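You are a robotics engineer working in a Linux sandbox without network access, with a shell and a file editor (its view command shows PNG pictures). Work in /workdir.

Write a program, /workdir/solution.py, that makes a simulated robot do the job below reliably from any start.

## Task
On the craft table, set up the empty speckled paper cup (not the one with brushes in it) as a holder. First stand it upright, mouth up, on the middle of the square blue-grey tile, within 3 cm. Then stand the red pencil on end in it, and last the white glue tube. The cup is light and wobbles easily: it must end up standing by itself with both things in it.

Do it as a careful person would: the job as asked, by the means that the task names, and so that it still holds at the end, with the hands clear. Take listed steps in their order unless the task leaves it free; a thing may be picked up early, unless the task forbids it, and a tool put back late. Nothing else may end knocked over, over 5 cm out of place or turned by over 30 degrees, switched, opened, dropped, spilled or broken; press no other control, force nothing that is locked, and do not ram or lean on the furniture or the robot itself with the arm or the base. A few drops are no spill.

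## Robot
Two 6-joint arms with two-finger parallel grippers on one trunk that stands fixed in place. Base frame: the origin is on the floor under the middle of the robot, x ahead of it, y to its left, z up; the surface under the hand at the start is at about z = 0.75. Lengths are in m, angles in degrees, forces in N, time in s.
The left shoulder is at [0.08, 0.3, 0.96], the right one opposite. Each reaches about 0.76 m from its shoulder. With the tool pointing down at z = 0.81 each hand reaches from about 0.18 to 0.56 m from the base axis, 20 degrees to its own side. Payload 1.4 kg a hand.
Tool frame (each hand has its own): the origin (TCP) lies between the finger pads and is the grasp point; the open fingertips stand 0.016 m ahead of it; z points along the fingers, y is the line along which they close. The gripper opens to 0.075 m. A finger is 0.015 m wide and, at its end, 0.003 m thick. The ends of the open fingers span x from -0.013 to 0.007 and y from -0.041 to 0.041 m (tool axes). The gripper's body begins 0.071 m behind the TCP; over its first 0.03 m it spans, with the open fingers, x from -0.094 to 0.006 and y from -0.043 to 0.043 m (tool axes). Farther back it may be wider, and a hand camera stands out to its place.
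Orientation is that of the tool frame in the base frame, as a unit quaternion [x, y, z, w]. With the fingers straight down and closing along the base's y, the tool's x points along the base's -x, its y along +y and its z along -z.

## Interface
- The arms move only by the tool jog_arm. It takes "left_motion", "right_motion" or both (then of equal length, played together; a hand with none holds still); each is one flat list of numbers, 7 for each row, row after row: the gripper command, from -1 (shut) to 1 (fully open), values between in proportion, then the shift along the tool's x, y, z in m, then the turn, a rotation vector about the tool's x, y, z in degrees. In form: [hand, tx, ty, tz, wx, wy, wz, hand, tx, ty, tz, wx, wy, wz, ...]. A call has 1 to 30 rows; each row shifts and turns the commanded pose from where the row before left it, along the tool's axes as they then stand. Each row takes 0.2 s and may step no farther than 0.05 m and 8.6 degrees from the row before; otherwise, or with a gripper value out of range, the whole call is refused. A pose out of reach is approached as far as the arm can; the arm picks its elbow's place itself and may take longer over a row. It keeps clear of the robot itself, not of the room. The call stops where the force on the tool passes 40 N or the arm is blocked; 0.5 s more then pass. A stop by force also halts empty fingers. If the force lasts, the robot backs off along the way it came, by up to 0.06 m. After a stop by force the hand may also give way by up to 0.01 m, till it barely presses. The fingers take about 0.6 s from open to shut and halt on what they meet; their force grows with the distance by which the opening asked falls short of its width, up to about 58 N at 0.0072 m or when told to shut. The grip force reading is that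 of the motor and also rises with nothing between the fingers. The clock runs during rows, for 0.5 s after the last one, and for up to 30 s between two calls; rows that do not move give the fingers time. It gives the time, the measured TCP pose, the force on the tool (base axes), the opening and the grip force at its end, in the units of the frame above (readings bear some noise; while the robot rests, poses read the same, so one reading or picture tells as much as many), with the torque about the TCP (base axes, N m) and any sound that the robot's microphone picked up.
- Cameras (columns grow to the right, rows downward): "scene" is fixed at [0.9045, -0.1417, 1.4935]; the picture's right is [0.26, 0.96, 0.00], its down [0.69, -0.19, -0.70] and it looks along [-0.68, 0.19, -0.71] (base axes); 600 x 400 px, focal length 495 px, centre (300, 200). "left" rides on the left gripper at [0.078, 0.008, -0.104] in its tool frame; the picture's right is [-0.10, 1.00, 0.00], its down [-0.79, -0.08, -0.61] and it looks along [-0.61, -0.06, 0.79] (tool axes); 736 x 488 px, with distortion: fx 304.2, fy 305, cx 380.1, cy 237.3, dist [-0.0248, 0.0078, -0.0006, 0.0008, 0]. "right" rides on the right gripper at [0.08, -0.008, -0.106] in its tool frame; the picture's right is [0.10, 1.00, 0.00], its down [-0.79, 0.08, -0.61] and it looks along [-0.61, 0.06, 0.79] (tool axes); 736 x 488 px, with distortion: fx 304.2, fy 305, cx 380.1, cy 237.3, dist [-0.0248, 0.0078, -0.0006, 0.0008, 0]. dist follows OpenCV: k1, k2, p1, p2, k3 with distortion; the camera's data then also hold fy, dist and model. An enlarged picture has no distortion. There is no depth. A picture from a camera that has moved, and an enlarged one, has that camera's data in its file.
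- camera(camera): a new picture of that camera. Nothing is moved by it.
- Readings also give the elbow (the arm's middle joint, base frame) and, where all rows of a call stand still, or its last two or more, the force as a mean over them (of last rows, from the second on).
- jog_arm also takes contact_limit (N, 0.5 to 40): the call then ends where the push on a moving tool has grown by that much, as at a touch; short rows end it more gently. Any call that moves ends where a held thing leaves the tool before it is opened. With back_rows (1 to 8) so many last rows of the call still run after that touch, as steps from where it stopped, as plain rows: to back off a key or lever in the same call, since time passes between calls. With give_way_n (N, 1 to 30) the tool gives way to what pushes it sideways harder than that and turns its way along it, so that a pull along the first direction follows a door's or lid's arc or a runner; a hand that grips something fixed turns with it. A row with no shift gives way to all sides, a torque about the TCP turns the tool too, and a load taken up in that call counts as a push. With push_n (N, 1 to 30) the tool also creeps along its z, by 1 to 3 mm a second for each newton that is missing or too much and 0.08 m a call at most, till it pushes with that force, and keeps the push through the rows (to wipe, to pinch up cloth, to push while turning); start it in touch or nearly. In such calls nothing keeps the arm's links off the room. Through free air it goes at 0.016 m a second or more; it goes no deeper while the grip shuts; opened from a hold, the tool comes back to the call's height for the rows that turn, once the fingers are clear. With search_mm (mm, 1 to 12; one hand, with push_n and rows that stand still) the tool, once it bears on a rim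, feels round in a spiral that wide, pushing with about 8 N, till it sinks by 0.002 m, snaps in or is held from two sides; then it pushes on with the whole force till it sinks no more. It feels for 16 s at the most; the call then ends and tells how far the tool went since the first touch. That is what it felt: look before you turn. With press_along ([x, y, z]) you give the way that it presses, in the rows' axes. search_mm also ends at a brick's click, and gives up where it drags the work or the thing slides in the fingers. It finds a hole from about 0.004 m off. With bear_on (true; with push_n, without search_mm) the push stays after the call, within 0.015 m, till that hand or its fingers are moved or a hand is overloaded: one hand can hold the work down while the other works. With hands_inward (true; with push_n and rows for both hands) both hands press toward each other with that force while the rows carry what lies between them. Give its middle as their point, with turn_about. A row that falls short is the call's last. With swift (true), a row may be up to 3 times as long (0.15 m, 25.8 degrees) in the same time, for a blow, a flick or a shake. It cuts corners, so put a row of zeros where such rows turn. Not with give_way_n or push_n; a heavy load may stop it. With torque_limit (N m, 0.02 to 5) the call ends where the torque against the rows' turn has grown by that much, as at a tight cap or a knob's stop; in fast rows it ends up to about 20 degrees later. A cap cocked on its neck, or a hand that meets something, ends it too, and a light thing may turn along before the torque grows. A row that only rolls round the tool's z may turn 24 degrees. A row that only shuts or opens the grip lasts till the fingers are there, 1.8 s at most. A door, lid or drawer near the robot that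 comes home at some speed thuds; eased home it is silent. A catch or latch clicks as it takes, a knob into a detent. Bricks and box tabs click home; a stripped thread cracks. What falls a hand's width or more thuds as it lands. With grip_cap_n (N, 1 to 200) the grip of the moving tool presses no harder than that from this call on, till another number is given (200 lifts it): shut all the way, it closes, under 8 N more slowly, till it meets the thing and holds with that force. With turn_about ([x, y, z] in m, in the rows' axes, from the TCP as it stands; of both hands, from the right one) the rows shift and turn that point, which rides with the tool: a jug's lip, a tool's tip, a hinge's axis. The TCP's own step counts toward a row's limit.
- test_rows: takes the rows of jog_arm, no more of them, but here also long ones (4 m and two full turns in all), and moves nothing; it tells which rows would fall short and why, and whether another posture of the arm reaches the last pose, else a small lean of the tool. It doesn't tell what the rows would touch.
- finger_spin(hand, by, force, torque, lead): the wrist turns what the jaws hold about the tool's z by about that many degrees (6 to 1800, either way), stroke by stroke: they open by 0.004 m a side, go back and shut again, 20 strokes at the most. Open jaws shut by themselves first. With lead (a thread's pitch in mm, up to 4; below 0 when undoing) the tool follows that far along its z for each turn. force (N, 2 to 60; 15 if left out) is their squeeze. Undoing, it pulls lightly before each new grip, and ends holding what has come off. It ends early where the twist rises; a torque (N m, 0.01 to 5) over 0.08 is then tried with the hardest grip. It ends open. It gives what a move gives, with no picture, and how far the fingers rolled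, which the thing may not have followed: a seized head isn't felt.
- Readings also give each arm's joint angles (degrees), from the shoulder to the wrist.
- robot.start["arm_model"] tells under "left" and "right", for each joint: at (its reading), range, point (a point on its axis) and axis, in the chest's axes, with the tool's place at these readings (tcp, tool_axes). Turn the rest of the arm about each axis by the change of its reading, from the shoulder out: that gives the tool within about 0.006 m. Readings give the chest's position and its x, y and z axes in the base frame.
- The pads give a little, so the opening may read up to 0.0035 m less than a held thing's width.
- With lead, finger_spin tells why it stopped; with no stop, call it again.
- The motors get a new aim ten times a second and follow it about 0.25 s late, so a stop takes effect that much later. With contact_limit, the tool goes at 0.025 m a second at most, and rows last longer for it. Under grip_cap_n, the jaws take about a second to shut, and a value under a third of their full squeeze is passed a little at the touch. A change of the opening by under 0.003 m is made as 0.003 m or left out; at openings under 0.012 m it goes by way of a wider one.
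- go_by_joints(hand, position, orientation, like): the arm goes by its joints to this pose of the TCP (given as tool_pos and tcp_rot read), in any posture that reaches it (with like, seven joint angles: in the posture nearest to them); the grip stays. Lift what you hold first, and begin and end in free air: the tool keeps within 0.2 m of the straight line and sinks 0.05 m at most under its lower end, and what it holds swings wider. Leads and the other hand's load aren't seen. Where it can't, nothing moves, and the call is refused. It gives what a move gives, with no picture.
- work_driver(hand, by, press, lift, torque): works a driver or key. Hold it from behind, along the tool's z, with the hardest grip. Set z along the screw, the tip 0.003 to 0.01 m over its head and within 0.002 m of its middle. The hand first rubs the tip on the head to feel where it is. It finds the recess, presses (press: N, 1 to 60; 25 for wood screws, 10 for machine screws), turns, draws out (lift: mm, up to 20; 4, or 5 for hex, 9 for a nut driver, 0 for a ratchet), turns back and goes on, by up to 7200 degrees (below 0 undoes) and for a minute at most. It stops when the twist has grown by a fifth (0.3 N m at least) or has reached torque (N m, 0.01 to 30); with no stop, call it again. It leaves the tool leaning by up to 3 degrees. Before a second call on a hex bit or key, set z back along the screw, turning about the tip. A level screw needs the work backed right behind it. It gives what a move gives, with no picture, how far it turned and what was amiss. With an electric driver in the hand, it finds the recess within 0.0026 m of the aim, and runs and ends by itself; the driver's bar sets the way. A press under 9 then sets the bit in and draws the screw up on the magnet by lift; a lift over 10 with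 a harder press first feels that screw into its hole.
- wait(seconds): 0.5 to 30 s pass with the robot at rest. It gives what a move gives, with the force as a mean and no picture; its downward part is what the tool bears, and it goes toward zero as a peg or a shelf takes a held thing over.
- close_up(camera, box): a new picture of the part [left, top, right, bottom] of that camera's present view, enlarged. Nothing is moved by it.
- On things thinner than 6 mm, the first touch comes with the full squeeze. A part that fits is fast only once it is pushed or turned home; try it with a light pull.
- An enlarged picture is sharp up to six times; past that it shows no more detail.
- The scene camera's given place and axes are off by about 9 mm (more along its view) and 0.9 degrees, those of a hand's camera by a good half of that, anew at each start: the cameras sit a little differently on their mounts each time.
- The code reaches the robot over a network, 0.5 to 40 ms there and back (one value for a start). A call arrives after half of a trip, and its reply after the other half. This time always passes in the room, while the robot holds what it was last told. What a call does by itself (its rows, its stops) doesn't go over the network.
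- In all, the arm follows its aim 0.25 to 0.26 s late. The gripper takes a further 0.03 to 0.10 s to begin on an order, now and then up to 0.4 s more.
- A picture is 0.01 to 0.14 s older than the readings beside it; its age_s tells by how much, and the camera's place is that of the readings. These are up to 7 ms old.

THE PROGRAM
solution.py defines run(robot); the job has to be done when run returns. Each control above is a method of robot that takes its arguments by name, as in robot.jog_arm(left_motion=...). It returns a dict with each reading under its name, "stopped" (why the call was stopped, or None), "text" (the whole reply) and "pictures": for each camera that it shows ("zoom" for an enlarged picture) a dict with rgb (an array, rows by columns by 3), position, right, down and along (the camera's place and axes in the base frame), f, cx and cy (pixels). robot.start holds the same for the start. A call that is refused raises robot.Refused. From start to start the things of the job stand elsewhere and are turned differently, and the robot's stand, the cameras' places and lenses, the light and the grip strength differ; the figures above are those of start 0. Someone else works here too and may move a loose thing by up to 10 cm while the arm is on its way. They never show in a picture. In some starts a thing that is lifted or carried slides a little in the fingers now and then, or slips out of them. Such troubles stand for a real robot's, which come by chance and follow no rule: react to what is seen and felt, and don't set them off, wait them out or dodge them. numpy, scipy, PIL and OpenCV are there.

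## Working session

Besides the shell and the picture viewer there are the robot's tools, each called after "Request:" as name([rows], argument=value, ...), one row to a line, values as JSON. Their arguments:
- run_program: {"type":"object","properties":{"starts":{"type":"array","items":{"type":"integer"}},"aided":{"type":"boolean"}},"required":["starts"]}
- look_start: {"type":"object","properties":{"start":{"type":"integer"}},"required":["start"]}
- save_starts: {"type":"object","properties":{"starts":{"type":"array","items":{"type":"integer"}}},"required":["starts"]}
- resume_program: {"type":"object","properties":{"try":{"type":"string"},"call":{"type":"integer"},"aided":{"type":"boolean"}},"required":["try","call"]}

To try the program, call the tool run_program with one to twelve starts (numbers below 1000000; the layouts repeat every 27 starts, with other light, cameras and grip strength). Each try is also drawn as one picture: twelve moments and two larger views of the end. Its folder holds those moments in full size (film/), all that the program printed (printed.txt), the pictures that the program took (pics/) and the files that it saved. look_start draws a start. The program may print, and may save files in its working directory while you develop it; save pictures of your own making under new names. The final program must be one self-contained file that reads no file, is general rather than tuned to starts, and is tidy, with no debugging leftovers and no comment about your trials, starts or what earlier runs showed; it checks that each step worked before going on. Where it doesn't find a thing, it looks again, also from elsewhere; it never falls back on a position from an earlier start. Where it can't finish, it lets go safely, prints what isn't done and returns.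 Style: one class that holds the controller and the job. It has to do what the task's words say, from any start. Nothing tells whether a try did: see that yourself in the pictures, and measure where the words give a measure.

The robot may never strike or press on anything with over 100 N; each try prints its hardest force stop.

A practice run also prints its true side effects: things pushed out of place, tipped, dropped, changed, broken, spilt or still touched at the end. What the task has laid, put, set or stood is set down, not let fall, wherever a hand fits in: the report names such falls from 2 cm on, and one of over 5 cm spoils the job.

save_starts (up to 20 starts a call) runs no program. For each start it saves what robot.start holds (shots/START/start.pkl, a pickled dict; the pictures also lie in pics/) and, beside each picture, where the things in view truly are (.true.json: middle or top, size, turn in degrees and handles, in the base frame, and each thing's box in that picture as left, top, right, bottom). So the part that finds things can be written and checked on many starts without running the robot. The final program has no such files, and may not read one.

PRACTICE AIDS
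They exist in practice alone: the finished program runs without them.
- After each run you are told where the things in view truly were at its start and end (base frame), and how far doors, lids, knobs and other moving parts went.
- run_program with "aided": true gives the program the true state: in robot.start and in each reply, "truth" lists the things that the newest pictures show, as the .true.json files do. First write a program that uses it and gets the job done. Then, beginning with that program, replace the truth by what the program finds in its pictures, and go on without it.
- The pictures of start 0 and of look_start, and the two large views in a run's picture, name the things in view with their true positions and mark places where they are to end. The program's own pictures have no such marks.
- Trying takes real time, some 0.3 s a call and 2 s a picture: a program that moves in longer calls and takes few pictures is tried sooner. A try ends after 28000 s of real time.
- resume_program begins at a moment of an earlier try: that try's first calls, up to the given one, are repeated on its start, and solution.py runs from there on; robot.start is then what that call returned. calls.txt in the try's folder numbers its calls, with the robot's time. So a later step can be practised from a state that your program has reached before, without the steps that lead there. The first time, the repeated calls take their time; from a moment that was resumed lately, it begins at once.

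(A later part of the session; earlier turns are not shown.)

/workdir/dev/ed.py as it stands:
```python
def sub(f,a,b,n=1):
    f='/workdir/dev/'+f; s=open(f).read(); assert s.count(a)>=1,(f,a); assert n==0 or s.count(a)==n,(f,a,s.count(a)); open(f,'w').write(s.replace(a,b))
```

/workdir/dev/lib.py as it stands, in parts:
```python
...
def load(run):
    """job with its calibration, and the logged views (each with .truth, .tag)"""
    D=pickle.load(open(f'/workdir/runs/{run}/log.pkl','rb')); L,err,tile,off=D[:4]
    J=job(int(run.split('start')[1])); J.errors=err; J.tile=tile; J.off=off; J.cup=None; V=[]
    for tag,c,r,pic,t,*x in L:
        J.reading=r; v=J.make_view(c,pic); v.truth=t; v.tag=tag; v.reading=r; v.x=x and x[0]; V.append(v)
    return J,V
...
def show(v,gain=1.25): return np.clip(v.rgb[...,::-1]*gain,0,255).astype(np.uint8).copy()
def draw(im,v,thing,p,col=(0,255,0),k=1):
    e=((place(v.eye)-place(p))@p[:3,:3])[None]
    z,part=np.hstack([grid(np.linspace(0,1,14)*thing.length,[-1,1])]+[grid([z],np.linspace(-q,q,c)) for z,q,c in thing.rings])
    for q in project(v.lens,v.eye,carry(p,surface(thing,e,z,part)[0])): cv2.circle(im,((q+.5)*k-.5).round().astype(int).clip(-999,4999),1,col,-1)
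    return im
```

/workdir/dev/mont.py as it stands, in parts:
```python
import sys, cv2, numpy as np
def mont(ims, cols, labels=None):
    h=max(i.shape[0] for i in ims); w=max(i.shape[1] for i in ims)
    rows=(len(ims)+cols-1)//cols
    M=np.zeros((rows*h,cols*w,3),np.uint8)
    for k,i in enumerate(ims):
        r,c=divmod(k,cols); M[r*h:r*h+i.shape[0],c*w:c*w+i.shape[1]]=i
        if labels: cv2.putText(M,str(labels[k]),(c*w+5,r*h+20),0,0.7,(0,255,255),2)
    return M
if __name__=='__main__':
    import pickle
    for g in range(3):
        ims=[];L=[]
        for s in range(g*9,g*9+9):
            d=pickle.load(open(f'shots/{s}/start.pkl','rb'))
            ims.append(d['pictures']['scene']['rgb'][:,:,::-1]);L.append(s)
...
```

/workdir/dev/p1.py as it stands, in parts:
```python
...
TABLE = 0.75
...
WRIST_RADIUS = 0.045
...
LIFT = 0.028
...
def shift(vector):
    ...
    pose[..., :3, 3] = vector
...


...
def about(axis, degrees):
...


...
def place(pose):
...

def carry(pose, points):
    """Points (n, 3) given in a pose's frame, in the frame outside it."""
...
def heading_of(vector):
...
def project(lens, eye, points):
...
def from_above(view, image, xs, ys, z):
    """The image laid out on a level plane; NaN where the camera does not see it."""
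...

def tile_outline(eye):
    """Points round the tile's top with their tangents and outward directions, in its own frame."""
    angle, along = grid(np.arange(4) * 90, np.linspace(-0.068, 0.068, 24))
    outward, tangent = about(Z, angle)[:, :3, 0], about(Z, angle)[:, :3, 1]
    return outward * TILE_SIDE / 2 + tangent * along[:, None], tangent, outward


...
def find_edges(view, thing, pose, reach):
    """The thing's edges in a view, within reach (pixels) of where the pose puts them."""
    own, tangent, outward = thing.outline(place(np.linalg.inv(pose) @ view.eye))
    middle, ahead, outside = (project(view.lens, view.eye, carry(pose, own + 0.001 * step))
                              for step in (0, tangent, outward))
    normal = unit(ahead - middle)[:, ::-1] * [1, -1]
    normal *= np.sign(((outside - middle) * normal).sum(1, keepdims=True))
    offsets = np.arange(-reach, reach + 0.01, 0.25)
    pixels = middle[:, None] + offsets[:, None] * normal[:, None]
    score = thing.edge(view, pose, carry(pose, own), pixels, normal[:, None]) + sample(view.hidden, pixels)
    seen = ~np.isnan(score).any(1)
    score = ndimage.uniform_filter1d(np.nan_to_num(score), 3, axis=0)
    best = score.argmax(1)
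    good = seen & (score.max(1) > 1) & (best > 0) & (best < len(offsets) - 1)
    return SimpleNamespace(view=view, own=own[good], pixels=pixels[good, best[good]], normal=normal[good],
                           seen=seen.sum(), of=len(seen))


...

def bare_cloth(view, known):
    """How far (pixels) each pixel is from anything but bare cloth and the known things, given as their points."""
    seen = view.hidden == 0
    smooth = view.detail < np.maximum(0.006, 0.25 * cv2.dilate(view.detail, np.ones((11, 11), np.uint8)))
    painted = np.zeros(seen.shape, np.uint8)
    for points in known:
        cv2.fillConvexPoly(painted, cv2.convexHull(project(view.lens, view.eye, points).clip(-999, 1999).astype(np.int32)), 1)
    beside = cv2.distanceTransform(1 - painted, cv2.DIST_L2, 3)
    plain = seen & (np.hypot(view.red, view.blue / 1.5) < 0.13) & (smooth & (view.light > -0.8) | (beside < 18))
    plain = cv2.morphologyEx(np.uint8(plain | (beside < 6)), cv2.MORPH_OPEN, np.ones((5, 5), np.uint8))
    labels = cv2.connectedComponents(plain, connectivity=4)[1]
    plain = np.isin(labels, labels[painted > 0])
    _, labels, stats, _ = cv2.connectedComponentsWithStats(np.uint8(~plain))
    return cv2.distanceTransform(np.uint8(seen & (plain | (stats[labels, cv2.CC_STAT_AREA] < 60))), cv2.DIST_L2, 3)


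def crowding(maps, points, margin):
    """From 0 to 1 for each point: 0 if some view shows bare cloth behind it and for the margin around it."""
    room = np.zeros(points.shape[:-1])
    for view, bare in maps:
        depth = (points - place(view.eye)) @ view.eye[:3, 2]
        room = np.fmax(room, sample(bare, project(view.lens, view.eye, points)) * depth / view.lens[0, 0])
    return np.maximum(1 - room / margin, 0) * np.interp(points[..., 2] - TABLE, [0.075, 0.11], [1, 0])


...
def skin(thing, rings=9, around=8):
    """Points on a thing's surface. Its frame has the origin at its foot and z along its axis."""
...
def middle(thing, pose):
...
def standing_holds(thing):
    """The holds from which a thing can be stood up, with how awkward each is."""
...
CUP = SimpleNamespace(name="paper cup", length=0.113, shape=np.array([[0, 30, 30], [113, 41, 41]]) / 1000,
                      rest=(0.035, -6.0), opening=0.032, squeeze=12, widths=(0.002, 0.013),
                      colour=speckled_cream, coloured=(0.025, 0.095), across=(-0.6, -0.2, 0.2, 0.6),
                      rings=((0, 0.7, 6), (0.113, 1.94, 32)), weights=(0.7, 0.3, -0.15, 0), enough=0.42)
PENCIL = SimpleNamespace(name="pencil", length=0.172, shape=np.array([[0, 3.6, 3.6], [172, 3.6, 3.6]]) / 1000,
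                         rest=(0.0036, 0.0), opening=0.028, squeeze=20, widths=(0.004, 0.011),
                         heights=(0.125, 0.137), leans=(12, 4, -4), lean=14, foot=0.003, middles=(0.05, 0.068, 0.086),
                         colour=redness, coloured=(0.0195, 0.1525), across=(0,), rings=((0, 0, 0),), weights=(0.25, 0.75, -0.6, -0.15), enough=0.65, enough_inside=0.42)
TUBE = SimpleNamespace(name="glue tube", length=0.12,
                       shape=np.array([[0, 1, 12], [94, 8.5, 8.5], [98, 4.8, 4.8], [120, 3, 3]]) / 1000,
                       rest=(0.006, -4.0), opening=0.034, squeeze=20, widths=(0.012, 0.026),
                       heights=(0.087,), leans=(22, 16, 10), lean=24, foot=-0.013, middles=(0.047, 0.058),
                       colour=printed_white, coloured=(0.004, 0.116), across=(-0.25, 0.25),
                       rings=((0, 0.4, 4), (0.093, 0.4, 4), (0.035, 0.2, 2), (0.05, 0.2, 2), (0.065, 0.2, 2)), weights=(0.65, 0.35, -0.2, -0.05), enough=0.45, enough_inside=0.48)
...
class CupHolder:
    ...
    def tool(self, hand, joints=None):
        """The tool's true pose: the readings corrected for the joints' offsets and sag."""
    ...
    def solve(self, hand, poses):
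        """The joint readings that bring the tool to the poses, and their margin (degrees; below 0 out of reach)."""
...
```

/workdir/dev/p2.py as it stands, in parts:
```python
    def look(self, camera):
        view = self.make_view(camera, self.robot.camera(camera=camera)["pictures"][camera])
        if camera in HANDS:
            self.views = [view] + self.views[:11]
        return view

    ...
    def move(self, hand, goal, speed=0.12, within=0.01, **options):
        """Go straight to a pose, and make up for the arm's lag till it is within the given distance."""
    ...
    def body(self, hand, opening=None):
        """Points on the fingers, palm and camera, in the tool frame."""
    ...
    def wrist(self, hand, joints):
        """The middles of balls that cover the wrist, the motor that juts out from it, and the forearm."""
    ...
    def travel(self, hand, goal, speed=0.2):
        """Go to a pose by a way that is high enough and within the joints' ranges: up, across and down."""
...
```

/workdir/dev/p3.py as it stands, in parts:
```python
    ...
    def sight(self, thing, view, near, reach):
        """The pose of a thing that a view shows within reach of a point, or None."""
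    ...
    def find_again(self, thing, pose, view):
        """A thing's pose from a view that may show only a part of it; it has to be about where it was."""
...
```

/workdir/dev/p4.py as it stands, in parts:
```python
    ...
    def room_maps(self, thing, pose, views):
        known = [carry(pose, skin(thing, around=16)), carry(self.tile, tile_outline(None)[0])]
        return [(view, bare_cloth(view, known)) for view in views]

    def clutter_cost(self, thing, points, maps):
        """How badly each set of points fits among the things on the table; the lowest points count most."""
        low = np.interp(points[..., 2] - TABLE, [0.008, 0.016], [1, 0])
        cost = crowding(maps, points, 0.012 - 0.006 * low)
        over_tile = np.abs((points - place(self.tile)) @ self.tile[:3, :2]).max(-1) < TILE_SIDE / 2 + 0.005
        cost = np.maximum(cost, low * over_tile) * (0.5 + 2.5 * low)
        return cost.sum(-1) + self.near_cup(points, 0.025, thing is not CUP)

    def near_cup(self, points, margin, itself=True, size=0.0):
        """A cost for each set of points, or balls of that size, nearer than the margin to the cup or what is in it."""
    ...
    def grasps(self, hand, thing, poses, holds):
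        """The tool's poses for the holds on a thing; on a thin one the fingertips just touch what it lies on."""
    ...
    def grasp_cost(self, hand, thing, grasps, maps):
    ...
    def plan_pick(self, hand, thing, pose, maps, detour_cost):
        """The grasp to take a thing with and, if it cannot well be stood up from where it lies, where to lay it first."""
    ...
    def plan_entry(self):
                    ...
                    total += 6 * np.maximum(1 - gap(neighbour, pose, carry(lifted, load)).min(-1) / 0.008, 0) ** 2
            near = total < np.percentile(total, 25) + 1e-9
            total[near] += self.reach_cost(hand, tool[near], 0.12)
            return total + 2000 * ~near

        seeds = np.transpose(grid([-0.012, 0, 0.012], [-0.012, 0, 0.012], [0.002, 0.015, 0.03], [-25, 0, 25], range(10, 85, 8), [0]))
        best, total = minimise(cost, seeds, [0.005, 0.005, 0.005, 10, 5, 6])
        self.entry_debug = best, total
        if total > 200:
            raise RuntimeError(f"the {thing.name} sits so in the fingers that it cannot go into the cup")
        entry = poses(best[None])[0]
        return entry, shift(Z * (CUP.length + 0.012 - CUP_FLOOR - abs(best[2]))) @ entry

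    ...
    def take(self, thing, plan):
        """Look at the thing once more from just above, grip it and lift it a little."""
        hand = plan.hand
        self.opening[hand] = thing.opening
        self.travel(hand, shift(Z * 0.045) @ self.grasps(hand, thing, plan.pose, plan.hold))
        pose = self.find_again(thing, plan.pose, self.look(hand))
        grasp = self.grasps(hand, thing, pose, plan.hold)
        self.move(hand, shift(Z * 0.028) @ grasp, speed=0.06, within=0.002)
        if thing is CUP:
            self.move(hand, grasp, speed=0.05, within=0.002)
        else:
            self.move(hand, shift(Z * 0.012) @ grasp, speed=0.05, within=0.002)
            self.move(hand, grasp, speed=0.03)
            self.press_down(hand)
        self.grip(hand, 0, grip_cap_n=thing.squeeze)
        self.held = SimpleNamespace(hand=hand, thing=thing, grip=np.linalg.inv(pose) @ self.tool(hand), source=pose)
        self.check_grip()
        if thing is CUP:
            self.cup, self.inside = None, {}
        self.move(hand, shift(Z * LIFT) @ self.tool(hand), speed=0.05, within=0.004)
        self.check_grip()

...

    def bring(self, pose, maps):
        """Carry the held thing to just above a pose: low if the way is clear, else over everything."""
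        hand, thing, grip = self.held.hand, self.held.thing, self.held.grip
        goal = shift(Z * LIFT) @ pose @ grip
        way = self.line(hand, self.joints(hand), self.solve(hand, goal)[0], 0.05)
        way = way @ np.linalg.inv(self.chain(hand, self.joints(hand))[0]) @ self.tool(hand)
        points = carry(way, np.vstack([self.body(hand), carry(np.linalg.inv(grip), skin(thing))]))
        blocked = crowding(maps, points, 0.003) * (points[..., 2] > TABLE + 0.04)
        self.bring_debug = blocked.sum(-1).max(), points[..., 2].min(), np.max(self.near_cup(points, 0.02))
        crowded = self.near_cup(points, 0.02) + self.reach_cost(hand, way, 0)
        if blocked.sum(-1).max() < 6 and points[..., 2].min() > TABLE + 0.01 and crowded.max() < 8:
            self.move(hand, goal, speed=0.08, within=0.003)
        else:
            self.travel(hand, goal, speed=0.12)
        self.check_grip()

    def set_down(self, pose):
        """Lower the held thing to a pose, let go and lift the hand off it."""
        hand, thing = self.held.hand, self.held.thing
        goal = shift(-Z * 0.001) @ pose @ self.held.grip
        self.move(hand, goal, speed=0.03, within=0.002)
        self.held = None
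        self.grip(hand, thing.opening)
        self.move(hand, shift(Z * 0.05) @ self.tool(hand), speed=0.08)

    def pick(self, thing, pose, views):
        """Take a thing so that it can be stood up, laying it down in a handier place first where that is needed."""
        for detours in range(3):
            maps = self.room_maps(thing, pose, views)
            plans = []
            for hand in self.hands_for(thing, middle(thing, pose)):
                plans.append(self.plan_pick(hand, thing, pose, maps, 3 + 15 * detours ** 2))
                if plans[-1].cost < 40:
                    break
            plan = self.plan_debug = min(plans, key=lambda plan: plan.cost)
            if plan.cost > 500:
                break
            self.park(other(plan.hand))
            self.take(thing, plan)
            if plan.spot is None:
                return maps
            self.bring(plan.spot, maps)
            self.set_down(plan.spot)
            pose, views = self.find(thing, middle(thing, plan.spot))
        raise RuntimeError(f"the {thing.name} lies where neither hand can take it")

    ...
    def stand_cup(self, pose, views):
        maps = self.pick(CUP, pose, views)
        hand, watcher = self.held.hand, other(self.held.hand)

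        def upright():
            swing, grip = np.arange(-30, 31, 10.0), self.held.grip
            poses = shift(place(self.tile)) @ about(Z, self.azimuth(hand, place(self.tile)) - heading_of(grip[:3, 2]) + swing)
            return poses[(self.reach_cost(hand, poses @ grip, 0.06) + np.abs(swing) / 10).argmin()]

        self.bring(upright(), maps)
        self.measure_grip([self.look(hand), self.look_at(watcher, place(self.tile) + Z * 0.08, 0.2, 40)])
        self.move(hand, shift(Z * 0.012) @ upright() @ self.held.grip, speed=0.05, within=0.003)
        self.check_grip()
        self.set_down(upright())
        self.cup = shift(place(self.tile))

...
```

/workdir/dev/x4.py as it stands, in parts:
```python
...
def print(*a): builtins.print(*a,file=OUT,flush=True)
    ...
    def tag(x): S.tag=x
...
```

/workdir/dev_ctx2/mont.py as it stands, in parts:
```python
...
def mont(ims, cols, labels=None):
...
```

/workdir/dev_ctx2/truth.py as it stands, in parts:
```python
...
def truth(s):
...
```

View /workdir/dev/m0.png

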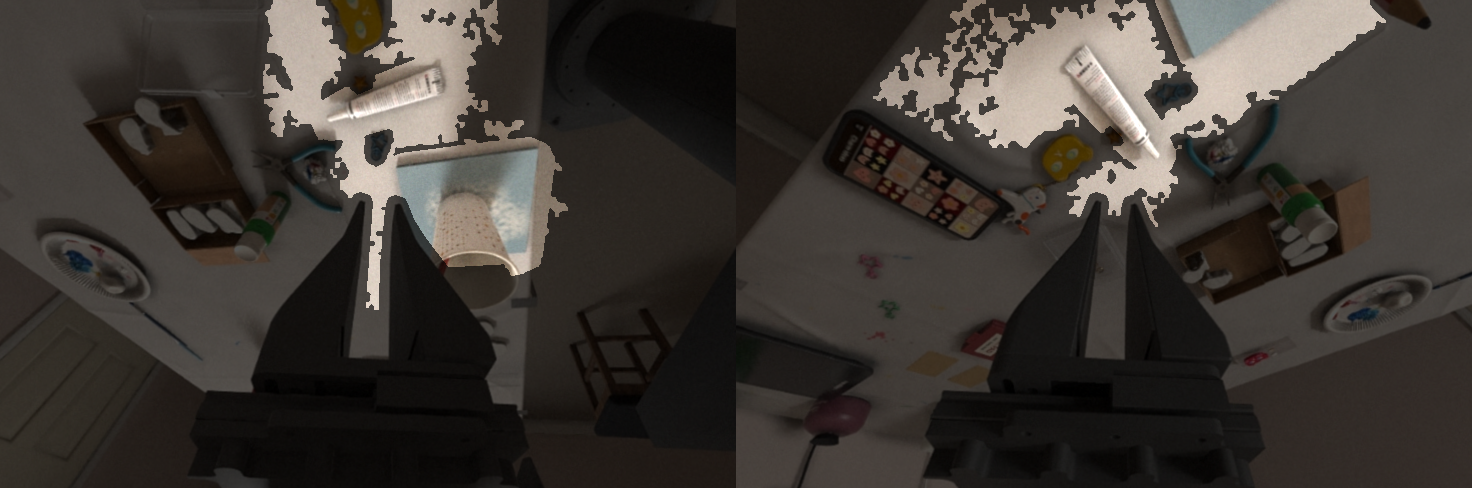

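```bash
cd /workdir/dev; python - <<'E'
from ed import sub
sub('p1.py','''    smooth = view.detail < np.maximum(0.006, 0.25 * cv2.dilate(view.detail, np.ones((11, 11), np.uint8)))
''','''    grain = np.percentile(view.detail[seen & (np.abs(view.light) < 0.15)], 35) * np.exp(-0.7 * view.light.clip(-0.8, 0))
    smooth = view.detail < np.maximum(np.maximum(0.006, 1.9 * grain), 0.25 * cv2.dilate(view.detail, np.ones((11, 11), np.uint8)))
''')
E
cat > t19.py <<'E'
from lib import *
import sys
ims=[]
for run in sys.argv[1:]:
    J,V=load(run)
    i=[k for k,v in enumerate(V) if v.tag=='pre glue tube'][0]-1
    v=V[i]; J.cup=v.x['cup']; J.inside={'pencil':(PENCIL,v.x['inside']['pencil'])}; J.reading=v.reading
    pose=J.sight(TUBE,v,np.array(v.truth['glue tube']['centre']),.05); maps=J.room_maps(TUBE,pose,V[i-1:i+1])
    h='right'
    def parts(pose,hold):
        g=J.grasps(h,TUBE,pose,hold); pts=carry(g,J.body(h,TUBE.opening)); q,mar=J.solve(h,np.stack([g,shift(Z*.05)@g]))
        return f"c{J.grasp_cost(h,TUBE,g,maps)-J.near_cup(pts,.025):.0f} h{J.near_cup(pts,.025):.0f} w{3*J.near_cup(J.wrist(h,q),.03,size=WRIST_RADIUS).max():.0f} m{mar.min():.0f}"
    p=J.plan_pick(h,TUBE,pose,maps,-100)
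    print(run,'grain',[round(1e3*np.percentile(v.detail[(v.hidden==0)&(np.abs(v.light)<.15)],35),1) for v,_ in maps],round(p.cost+103,1),'first:',parts(pose,p.hold),'spot',((middle(TUBE,p.spot)-middle(TUBE,pose))*1e3).round()[:2],heading_of(p.spot[:3,2]).round(),parts(p.spot,p.hold),'then',*[parts(p.spot,H)+';' for H in standing_holds(TUBE)[0][:6:3]],'direct',round(J.plan_pick(h,TUBE,pose,maps,1e4).cost))
    for view,b in maps:
        im=show(view); im[b<1]//=3; draw(im,view,TUBE,p.spot); ims.append(cv2.resize(im[:260,130:630],None,fx=.75,fy=.75,interpolation=cv2.INTER_AREA))
cv2.imwrite('m0.png',mont(ims,4,['']*len(ims)))
E
python t19.py 013_start6 013_start7 013_start1 013_start2 013_start25 012_start19 012_start7 011_start10
```

```text
013_start6 grain [np.float32(3.3), np.float32(3.4)] 18.0 first: c6 h0 w0 m42 spot [-60. -20.] 13.0 c1 h0 w0 m49 then c6 h0 w0 m15; c6 h0 w0 m23; direct 22
013_start7 grain [np.float32(4.1), np.float32(3.9)] 18.9 first: c4 h0 w0 m53 spot [-60. -40.] 44.0 c4 h0 w0 m55 then c5 h0 w0 m-1; c4 h0 w0 m10; direct 1021
013_start1 grain [np.float32(1.7), np.float32(1.7)] 16.9 first: c6 h0 w0 m31 spot [-60.  -0.] -7.0 c2 h0 w0 m39 then c4 h0 w0 m2; c4 h0 w0 m12; direct 23
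013_start2 grain [np.float32(2.3), np.float32(1.9)] 18.7 first: c4 h0 w0 m57 spot [-60. -20.] 43.0 c3 h0 w0 m45 then c5 h0 w0 m4; c4 h0 w4 m14; direct 23
013_start25 grain [np.float32(2.2), np.float32(2.1)] 17.0 first: c5 h0 w0 m35 spot [-60. -20.] 43.0 c2 h0 w0 m46 then c4 h0 w0 m15; c4 h0 w0 m23; direct 22
012_start19 grain [np.float32(2.0), np.float32(1.8)] 19.3 first: c4 h0 w0 m60 spot [-60.  20.] -18.0 c4 h0 w0 m59 then c5 h0 w0 m8; c4 h0 w0 m18; direct 23
012_start7 grain [np.float32(4.2), np.float32(3.9)] 18.6 first: c7 h0 w0 m28 spot [-60.  20.] -17.0 c1 h0 w0 m36 then c5 h0 w0 m-1; c4 h0 w0 m6; direct 1020Traceback (most recent call last):
  File "/workdir/dev/t19.py", line 6, in <module>
    i=[k for k,v in enumerate(V) if v.tag=='pre glue tube'][0]-1
      ~~~~~~~~~~~~~~~~~~~~~~~~~~~~~~~~~~~~~~~~~~~~~~~~~~~~~^^^
IndexError: list index out of range
```

View /workdir/dev/m0.png

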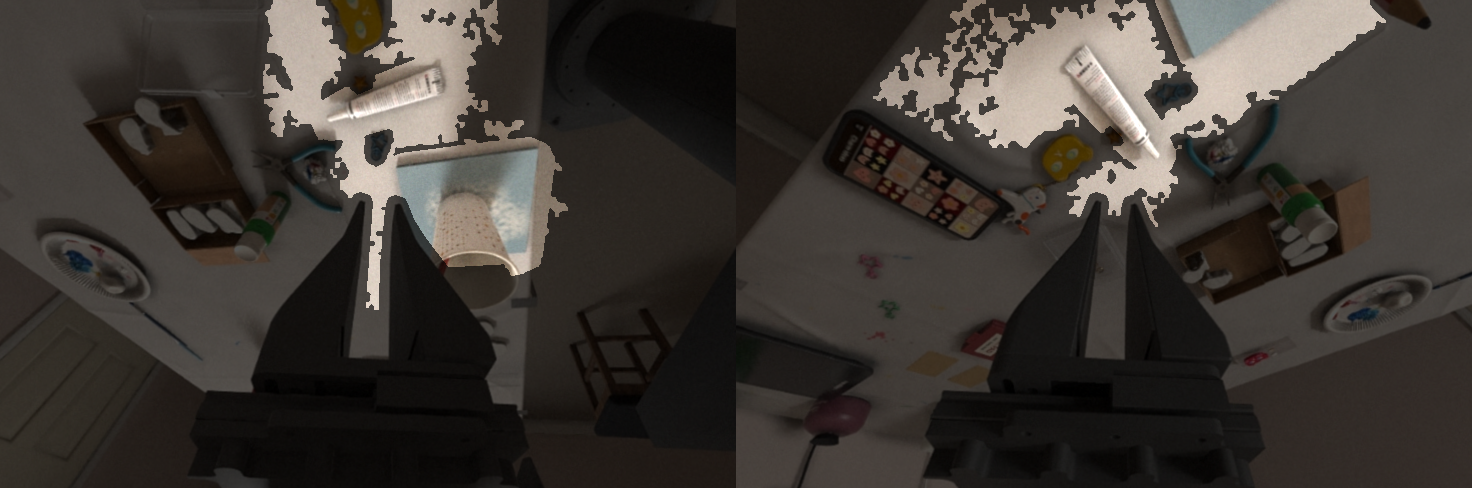

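```bash
cd /workdir/dev; python - <<'E'
from ed import sub
sub('p4.py','(0.5 + 2.5 * low)','(0.4 + 5 * low)')
sub('p4.py','''        self.travel(hand, shift(Z * 0.045) @ self.grasps(hand, thing, plan.pose, plan.hold))
        pose = self.find_again(thing, plan.pose, self.look(hand))
        grasp = self.grasps(hand, thing, pose, plan.hold)
        self.move(hand, shift(Z * 0.028) @ grasp, speed=0.06, within=0.002)
        if thing is CUP:
''','''        self.travel(hand, shift(Z * 0.045) @ self.grasps(hand, thing, plan.pose, plan.hold))
        pose = self.find_again(thing, plan.pose, self.look(hand))
        grasp = self.grasps(hand, thing, pose, plan.hold)
        self.move(hand, shift(Z * 0.028) @ grasp, speed=0.06, within=0.002)
        self.find_again(thing, pose, self.look(hand))
        if thing is CUP:
''')
sub('p4.py','''        if total > 200:
''','''        if total > 200 or abs(best[2]) > 0.026:
''')
sub('p4.py','''        goal = shift(-Z * 0.001) @ pose @ self.held.grip
''','''        goal = shift(-Z * 0.001) @ pose @ self.held.grip
        goal[2, 3] += max(TABLE - 0.003 - carry(goal, self.body(hand))[:, 2].min(), 0)
''')
E
python t19.py 013_start6 013_start7 013_start1 013_start2 013_start25 012_start19 | sed 's/grain \[[^]]*\]//'
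```

```text
013_start6  16.8 first: c5 h0 w0 m42 spot [-60. -20.] 13.0 c1 h0 w0 m49 then c5 h0 w0 m15; c4 h0 w0 m23; direct 26
013_start7  16.8 first: c4 h0 w0 m53 spot [-60. -40.] 44.0 c4 h0 w0 m55 then c4 h0 w0 m-1; c3 h0 w0 m10; direct 1025
013_start1  15.3 first: c3 h0 w0 m55 spot [-60.  -0.] 3.0 c3 h0 w0 m48 then c5 h0 w0 m-1; c4 h0 w0 m9; direct 27
013_start2  16.4 first: c3 h0 w0 m57 spot [-60. -20.] 43.0 c2 h0 w0 m45 then c4 h0 w0 m4; c4 h0 w4 m14; direct 27
013_start25  15.0 first: c4 h0 w0 m35 spot [-60. -20.] 43.0 c1 h0 w0 m46 then c3 h0 w0 m15; c3 h0 w0 m23; direct 26
012_start19  18.1 first: c4 h0 w0 m60 spot [-60. -20.] 22.0 c4 h0 w0 m50 then c6 h0 w0 m-1; c5 h0 w0 m12; direct 28
```

View /workdir/dev/m0.png

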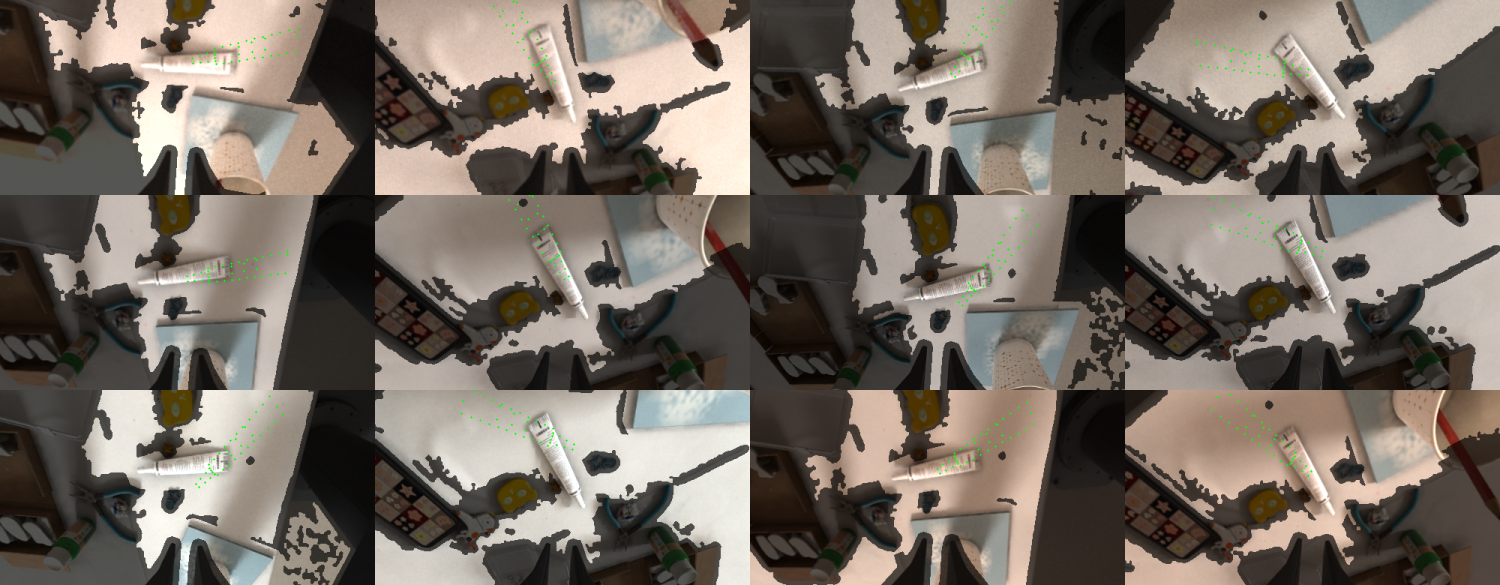

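```bash
cd /workdir/dev; cat > t20.py <<'E'
from lib import *
import sys
for run in sys.argv[1:]:
    J,V=load(run); out=[]
    tx=[v.truth['glue tube']['centre'][0] for v in V if 'glue tube' in v.truth][0]
    for v in V:
        if v.tag.startswith('find') and v.camera!='scene':
            f=from_above(v,v.light,np.arange(tx-.25,tx-.16,.003),np.arange(-.3,.3,.003),TABLE); c=from_above(v,v.light,np.arange(tx-.12,tx-.07,.003),np.arange(-.25,-.13,.003),TABLE)
            if np.isfinite(f).sum()>300: out.append((np.nanpercentile(f,90),np.nanpercentile(f,99), np.nanpercentile(c,50) if np.isfinite(c).sum()>100 else np.nan))
    out=np.array(out); print(run,len(out),'floor p90,p99 max',out[:,:2].max(0)*100,'cloth min',np.nanmin(out[:,2]).round(2))
E
python t20.py 013_start6 013_start7 013_start1 013_start2 013_start25 012_start19 010_start4 011_start10 009_start3
```

```text
013_start6 8 floor p90,p99 max [-35.4  16.4] cloth min -0.25
013_start7 8 floor p90,p99 max [-18.7  -9.1] cloth min -0.4
013_start1 11 floor p90,p99 max [-34.1 -23.9] cloth min -0.35
013_start2 11 floor p90,p99 max [-30.9 -14.9] cloth min -0.72
013_start25 11 floor p90,p99 max [-35.4 -32.6] cloth min -0.33
012_start19 8 floor p90,p99 max [-23.5 -11.4] cloth min -0.45
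010_start4 4 floor p90,p99 max [-35.8 -31.9] cloth min -0.41
011_start10 3 floor p90,p99 max [26.7 30. ] cloth min -0.1Traceback (most recent call last):
  File "/workdir/dev/t20.py", line 10, in <module>
    out=np.array(out); print(run,len(out),'floor p90,p99 max',out[:,:2].max(0)*100,'cloth min',np.nanmin(out[:,2]).round(2))
                                                              ~~~^^^^^^
IndexError: too many indices for array: array is 1-dimensional, but 2 were indexed
```

```bash
cd /workdir/dev; python - <<'E'
s=open('p1.py').read()
a=s.index('def bare_cloth'); b=s.index('def crowding')
s=s[:a]+'''def distance_from(view, points):
    """How far (pixels) each pixel is from the patch that the points cover."""
    outside = np.ones(view.light.shape, np.uint8)
    pixels = project(view.lens, view.eye, points).clip(-999, 1999).astype(np.int32)
    cv2.fillConvexPoly(outside, cv2.convexHull(pixels), 0)
    return cv2.distanceTransform(outside, cv2.DIST_L2, 3)


def bare_cloth(view, thing_points, tile_points):
    """How far (pixels) each pixel is from anything but a thing, the cloth that it lies on, and the tile."""
    seen = view.hidden == 0
    grain = np.percentile(view.detail[seen & (np.abs(view.light) < 0.15)], 35) * np.exp(-0.7 * view.light.clip(-0.8, 0))
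    nearby = cv2.dilate(view.detail, np.ones((11, 11), np.uint8))
    smooth = view.detail < np.maximum(np.maximum(0.006, 1.9 * grain), 0.25 * nearby)
    neutral = seen & (np.hypot(view.red, view.blue / 1.5) < 0.13)
    plain = cv2.morphologyEx(np.uint8(neutral & smooth & (view.light > -0.8)), cv2.MORPH_OPEN, np.ones((5, 5), np.uint8))
    count, labels = cv2.connectedComponents(plain, connectivity=4)
    from_thing = distance_from(view, thing_points)
    around = np.bincount(labels[(from_thing > 14) & (from_thing < 24) & (plain > 0)], minlength=count)
    beside = np.minimum(from_thing, distance_from(view, tile_points))
    plain = (around > 0.12 * around.sum())[labels] | neutral & (beside < 18) | (beside < 6)
    _, labels, stats, _ = cv2.connectedComponentsWithStats(np.uint8(~plain))
    return cv2.distanceTransform(np.uint8(seen & (plain | (stats[labels, cv2.CC_STAT_AREA] < 60))), cv2.DIST_L2, 3)


'''+s[b:]
open('p1.py','w').write(s)
from ed import sub
sub('p4.py','''        known = [carry(pose, skin(thing, around=16)), carry(self.tile, tile_outline(None)[0])]
        return [(view, bare_cloth(view, known)) for view in views]''','''        known = carry(pose, skin(thing, around=16)), carry(self.tile, tile_outline()[0])
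        return [(view, bare_cloth(view, *known)) for view in views]''')
sub('p1.py','def tile_outline(eye):','def tile_outline():')
sub('p1.py','thing.outline(place(np.linalg.inv(pose) @ view.eye))','thing.outline()')
E
python t19.py 013_start6 013_start7 013_start1 013_start2 013_start25 012_start19 | sed 's/grain \[[^]]*\]//'
```

```text
013_start6  17.8 first: c3 h0 w0 m48 spot [-60.  -0.] -7.0 c3 h0 w0 m35 then c5 h0 w0 m19; c4 h0 w0 m26; direct 27
013_start7  16.8 first: c4 h0 w0 m53 spot [-60. -40.] 44.0 c4 h0 w0 m55 then c4 h0 w0 m-1; c3 h0 w0 m10; direct 1025
013_start1  15.6 first: c3 h0 w0 m55 spot [-60. -20.] 33.0 c3 h0 w0 m45 then c4 h0 w6 m-1; c3 h0 w1 m10; direct 28
013_start2  16.4 first: c3 h0 w0 m57 spot [-60. -20.] 43.0 c2 h0 w0 m45 then c4 h0 w0 m4; c4 h0 w4 m14; direct 27
013_start25  15.0 first: c4 h0 w0 m35 spot [-60. -20.] 43.0 c1 h0 w0 m46 then c3 h0 w0 m15; c3 h0 w0 m23; direct 26
012_start19  19.2 first: c4 h0 w0 m60 spot [-60.  20.] -18.0 c3 h0 w0 m59 then c5 h0 w0 m8; c4 h0 w0 m18; direct 28
```

View /workdir/dev/m0.png

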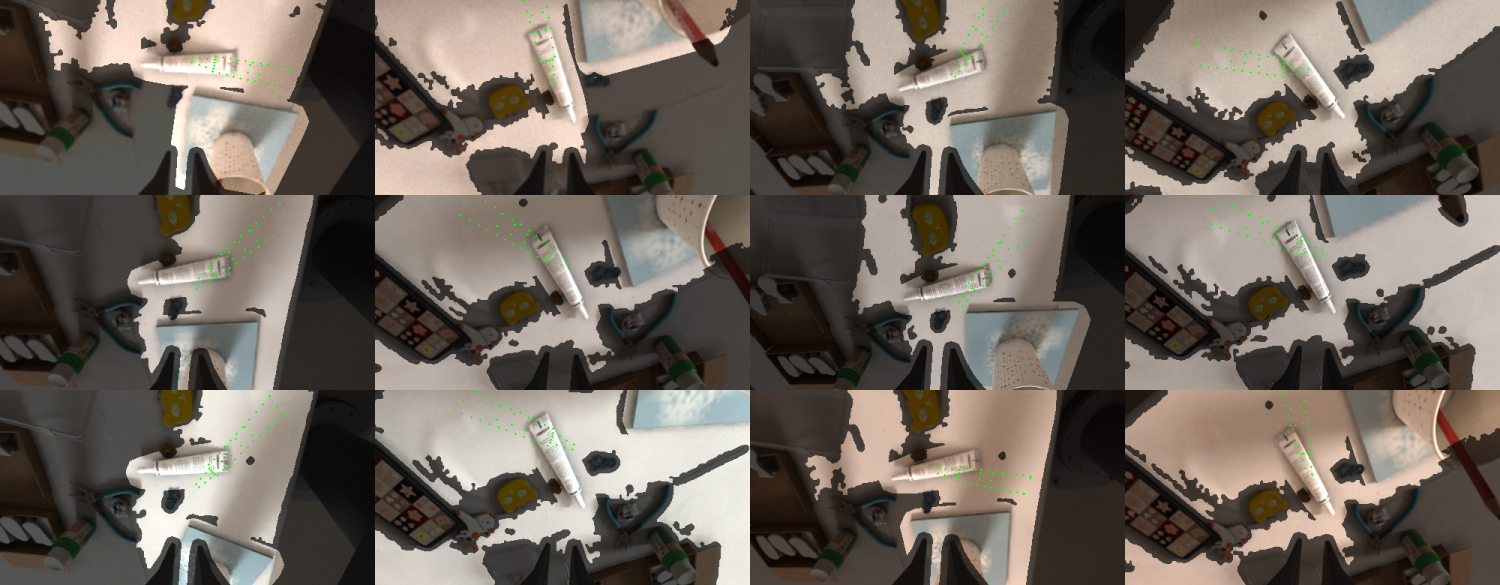

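```bash
cd /workdir/dev; cat > t21.py <<'E'
from lib import *
import sys
for run in sys.argv[1:]:
    J,V=load(run)
    i=[k for k,v in enumerate(V) if v.tag=='held paper cup'][0]; k=max(j for j in range(i) if V[j].tag=='find paper cup')
    pose=J.sight(CUP,V[k],np.array(V[k].truth['paper cup']['centre']),.05)
    views=[v for v in V[:k+1] if v.camera!='scene'][-12:]
    h,_,grip=V[i].x['held']; J.opening[h]=0; out=[]
    for vs in (views[-2:],views):
        maps=J.room_maps(CUP,pose,vs)
        a=J.tool(h,V[i-1].joints); a=shift(Z*LIFT)@shift(place(pose))@about(Z,heading_of(a[:3,2])-heading_of(grip[:3,2]))@grip; b=J.tool(h,V[i].joints)
        for off in (0,-.03,-.06,-.09):
            qa,qb=J.solve(h,np.stack([shift([0,off,0])@a,b]))[0]; way=J.tool(h,np.linspace(qa,qb,16)); way[:,:3,3]=np.linspace(place(a)+Y*off,place(b),16)
            pts=carry(way,np.vstack([J.body(h),carry(np.linalg.inv(grip),skin(CUP))]))
            out.append((crowding(maps,pts,.003)*(pts[...,2]>TABLE+.04)).sum(-1).max())
    print(run,np.array(out))
E
python t21.py 013_start6 013_start7 013_start1 013_start2 013_start25 012_start19 012_start7 010_start4 011_start10
```

```text
013_start6 [24.2 28.1 30.7 31.4  2.5  3.8  7.3 16.2]
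013_start7 [10.  13.7 22.3 30.1  0.1  3.1  9.3 15.8]
013_start1 [ 8.9 13.6 17.  26.4  0.1  0.   8.1 17.2]
013_start2 [29.3 30.5 31.4 31.8  2.7  1.   8.9 17.5]
013_start25 [ 4.4  8.2 15.8 20.8  0.   0.   1.8  9.4]
012_start19 [11.8 14.8 19.8 29.6  0.2  7.6 13.3 21.4]
012_start7 [10.  13.6 21.7 29.6  0.1  2.8  9.2 16.3]
010_start4 [ 9.7 12.2 15.1 16.9  0.2  0.1  2.8  7.9]
011_start10 [21.9 23.7 25.5 25.7  0.   0.   2.5  6.4]
```

```bash
cd /workdir/dev; python - <<'E'
from ed import sub
sub('p4.py','''    def bring(self, pose, maps):''','''    def bring(self, pose):''')
sub('p4.py','''        blocked = crowding(maps, points, 0.003) *''','''        blocked = crowding(self.room_maps(thing, self.held.source, self.views), points, 0.003) *''')
sub('p4.py','blocked.sum(-1).max() < 6','blocked.sum(-1).max() < 4.5')
sub('p4.py','''                return maps
            self.bring(plan.spot, maps)''','''                return
            self.bring(plan.spot)''')
sub('p4.py','maps = self.pick(CUP, pose, views)','self.pick(CUP, pose, views)')
sub('p4.py','self.bring(upright(), maps)','self.bring(upright())')
sub('p2.py','self.views[:11]','self.views[:15]')
E
cd ..; cat dev/p[0-9].py dev/x4.py > solution.py; python -c "import ast;ast.parse(open('solution.py').read())"
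```

```text
(no output)
```

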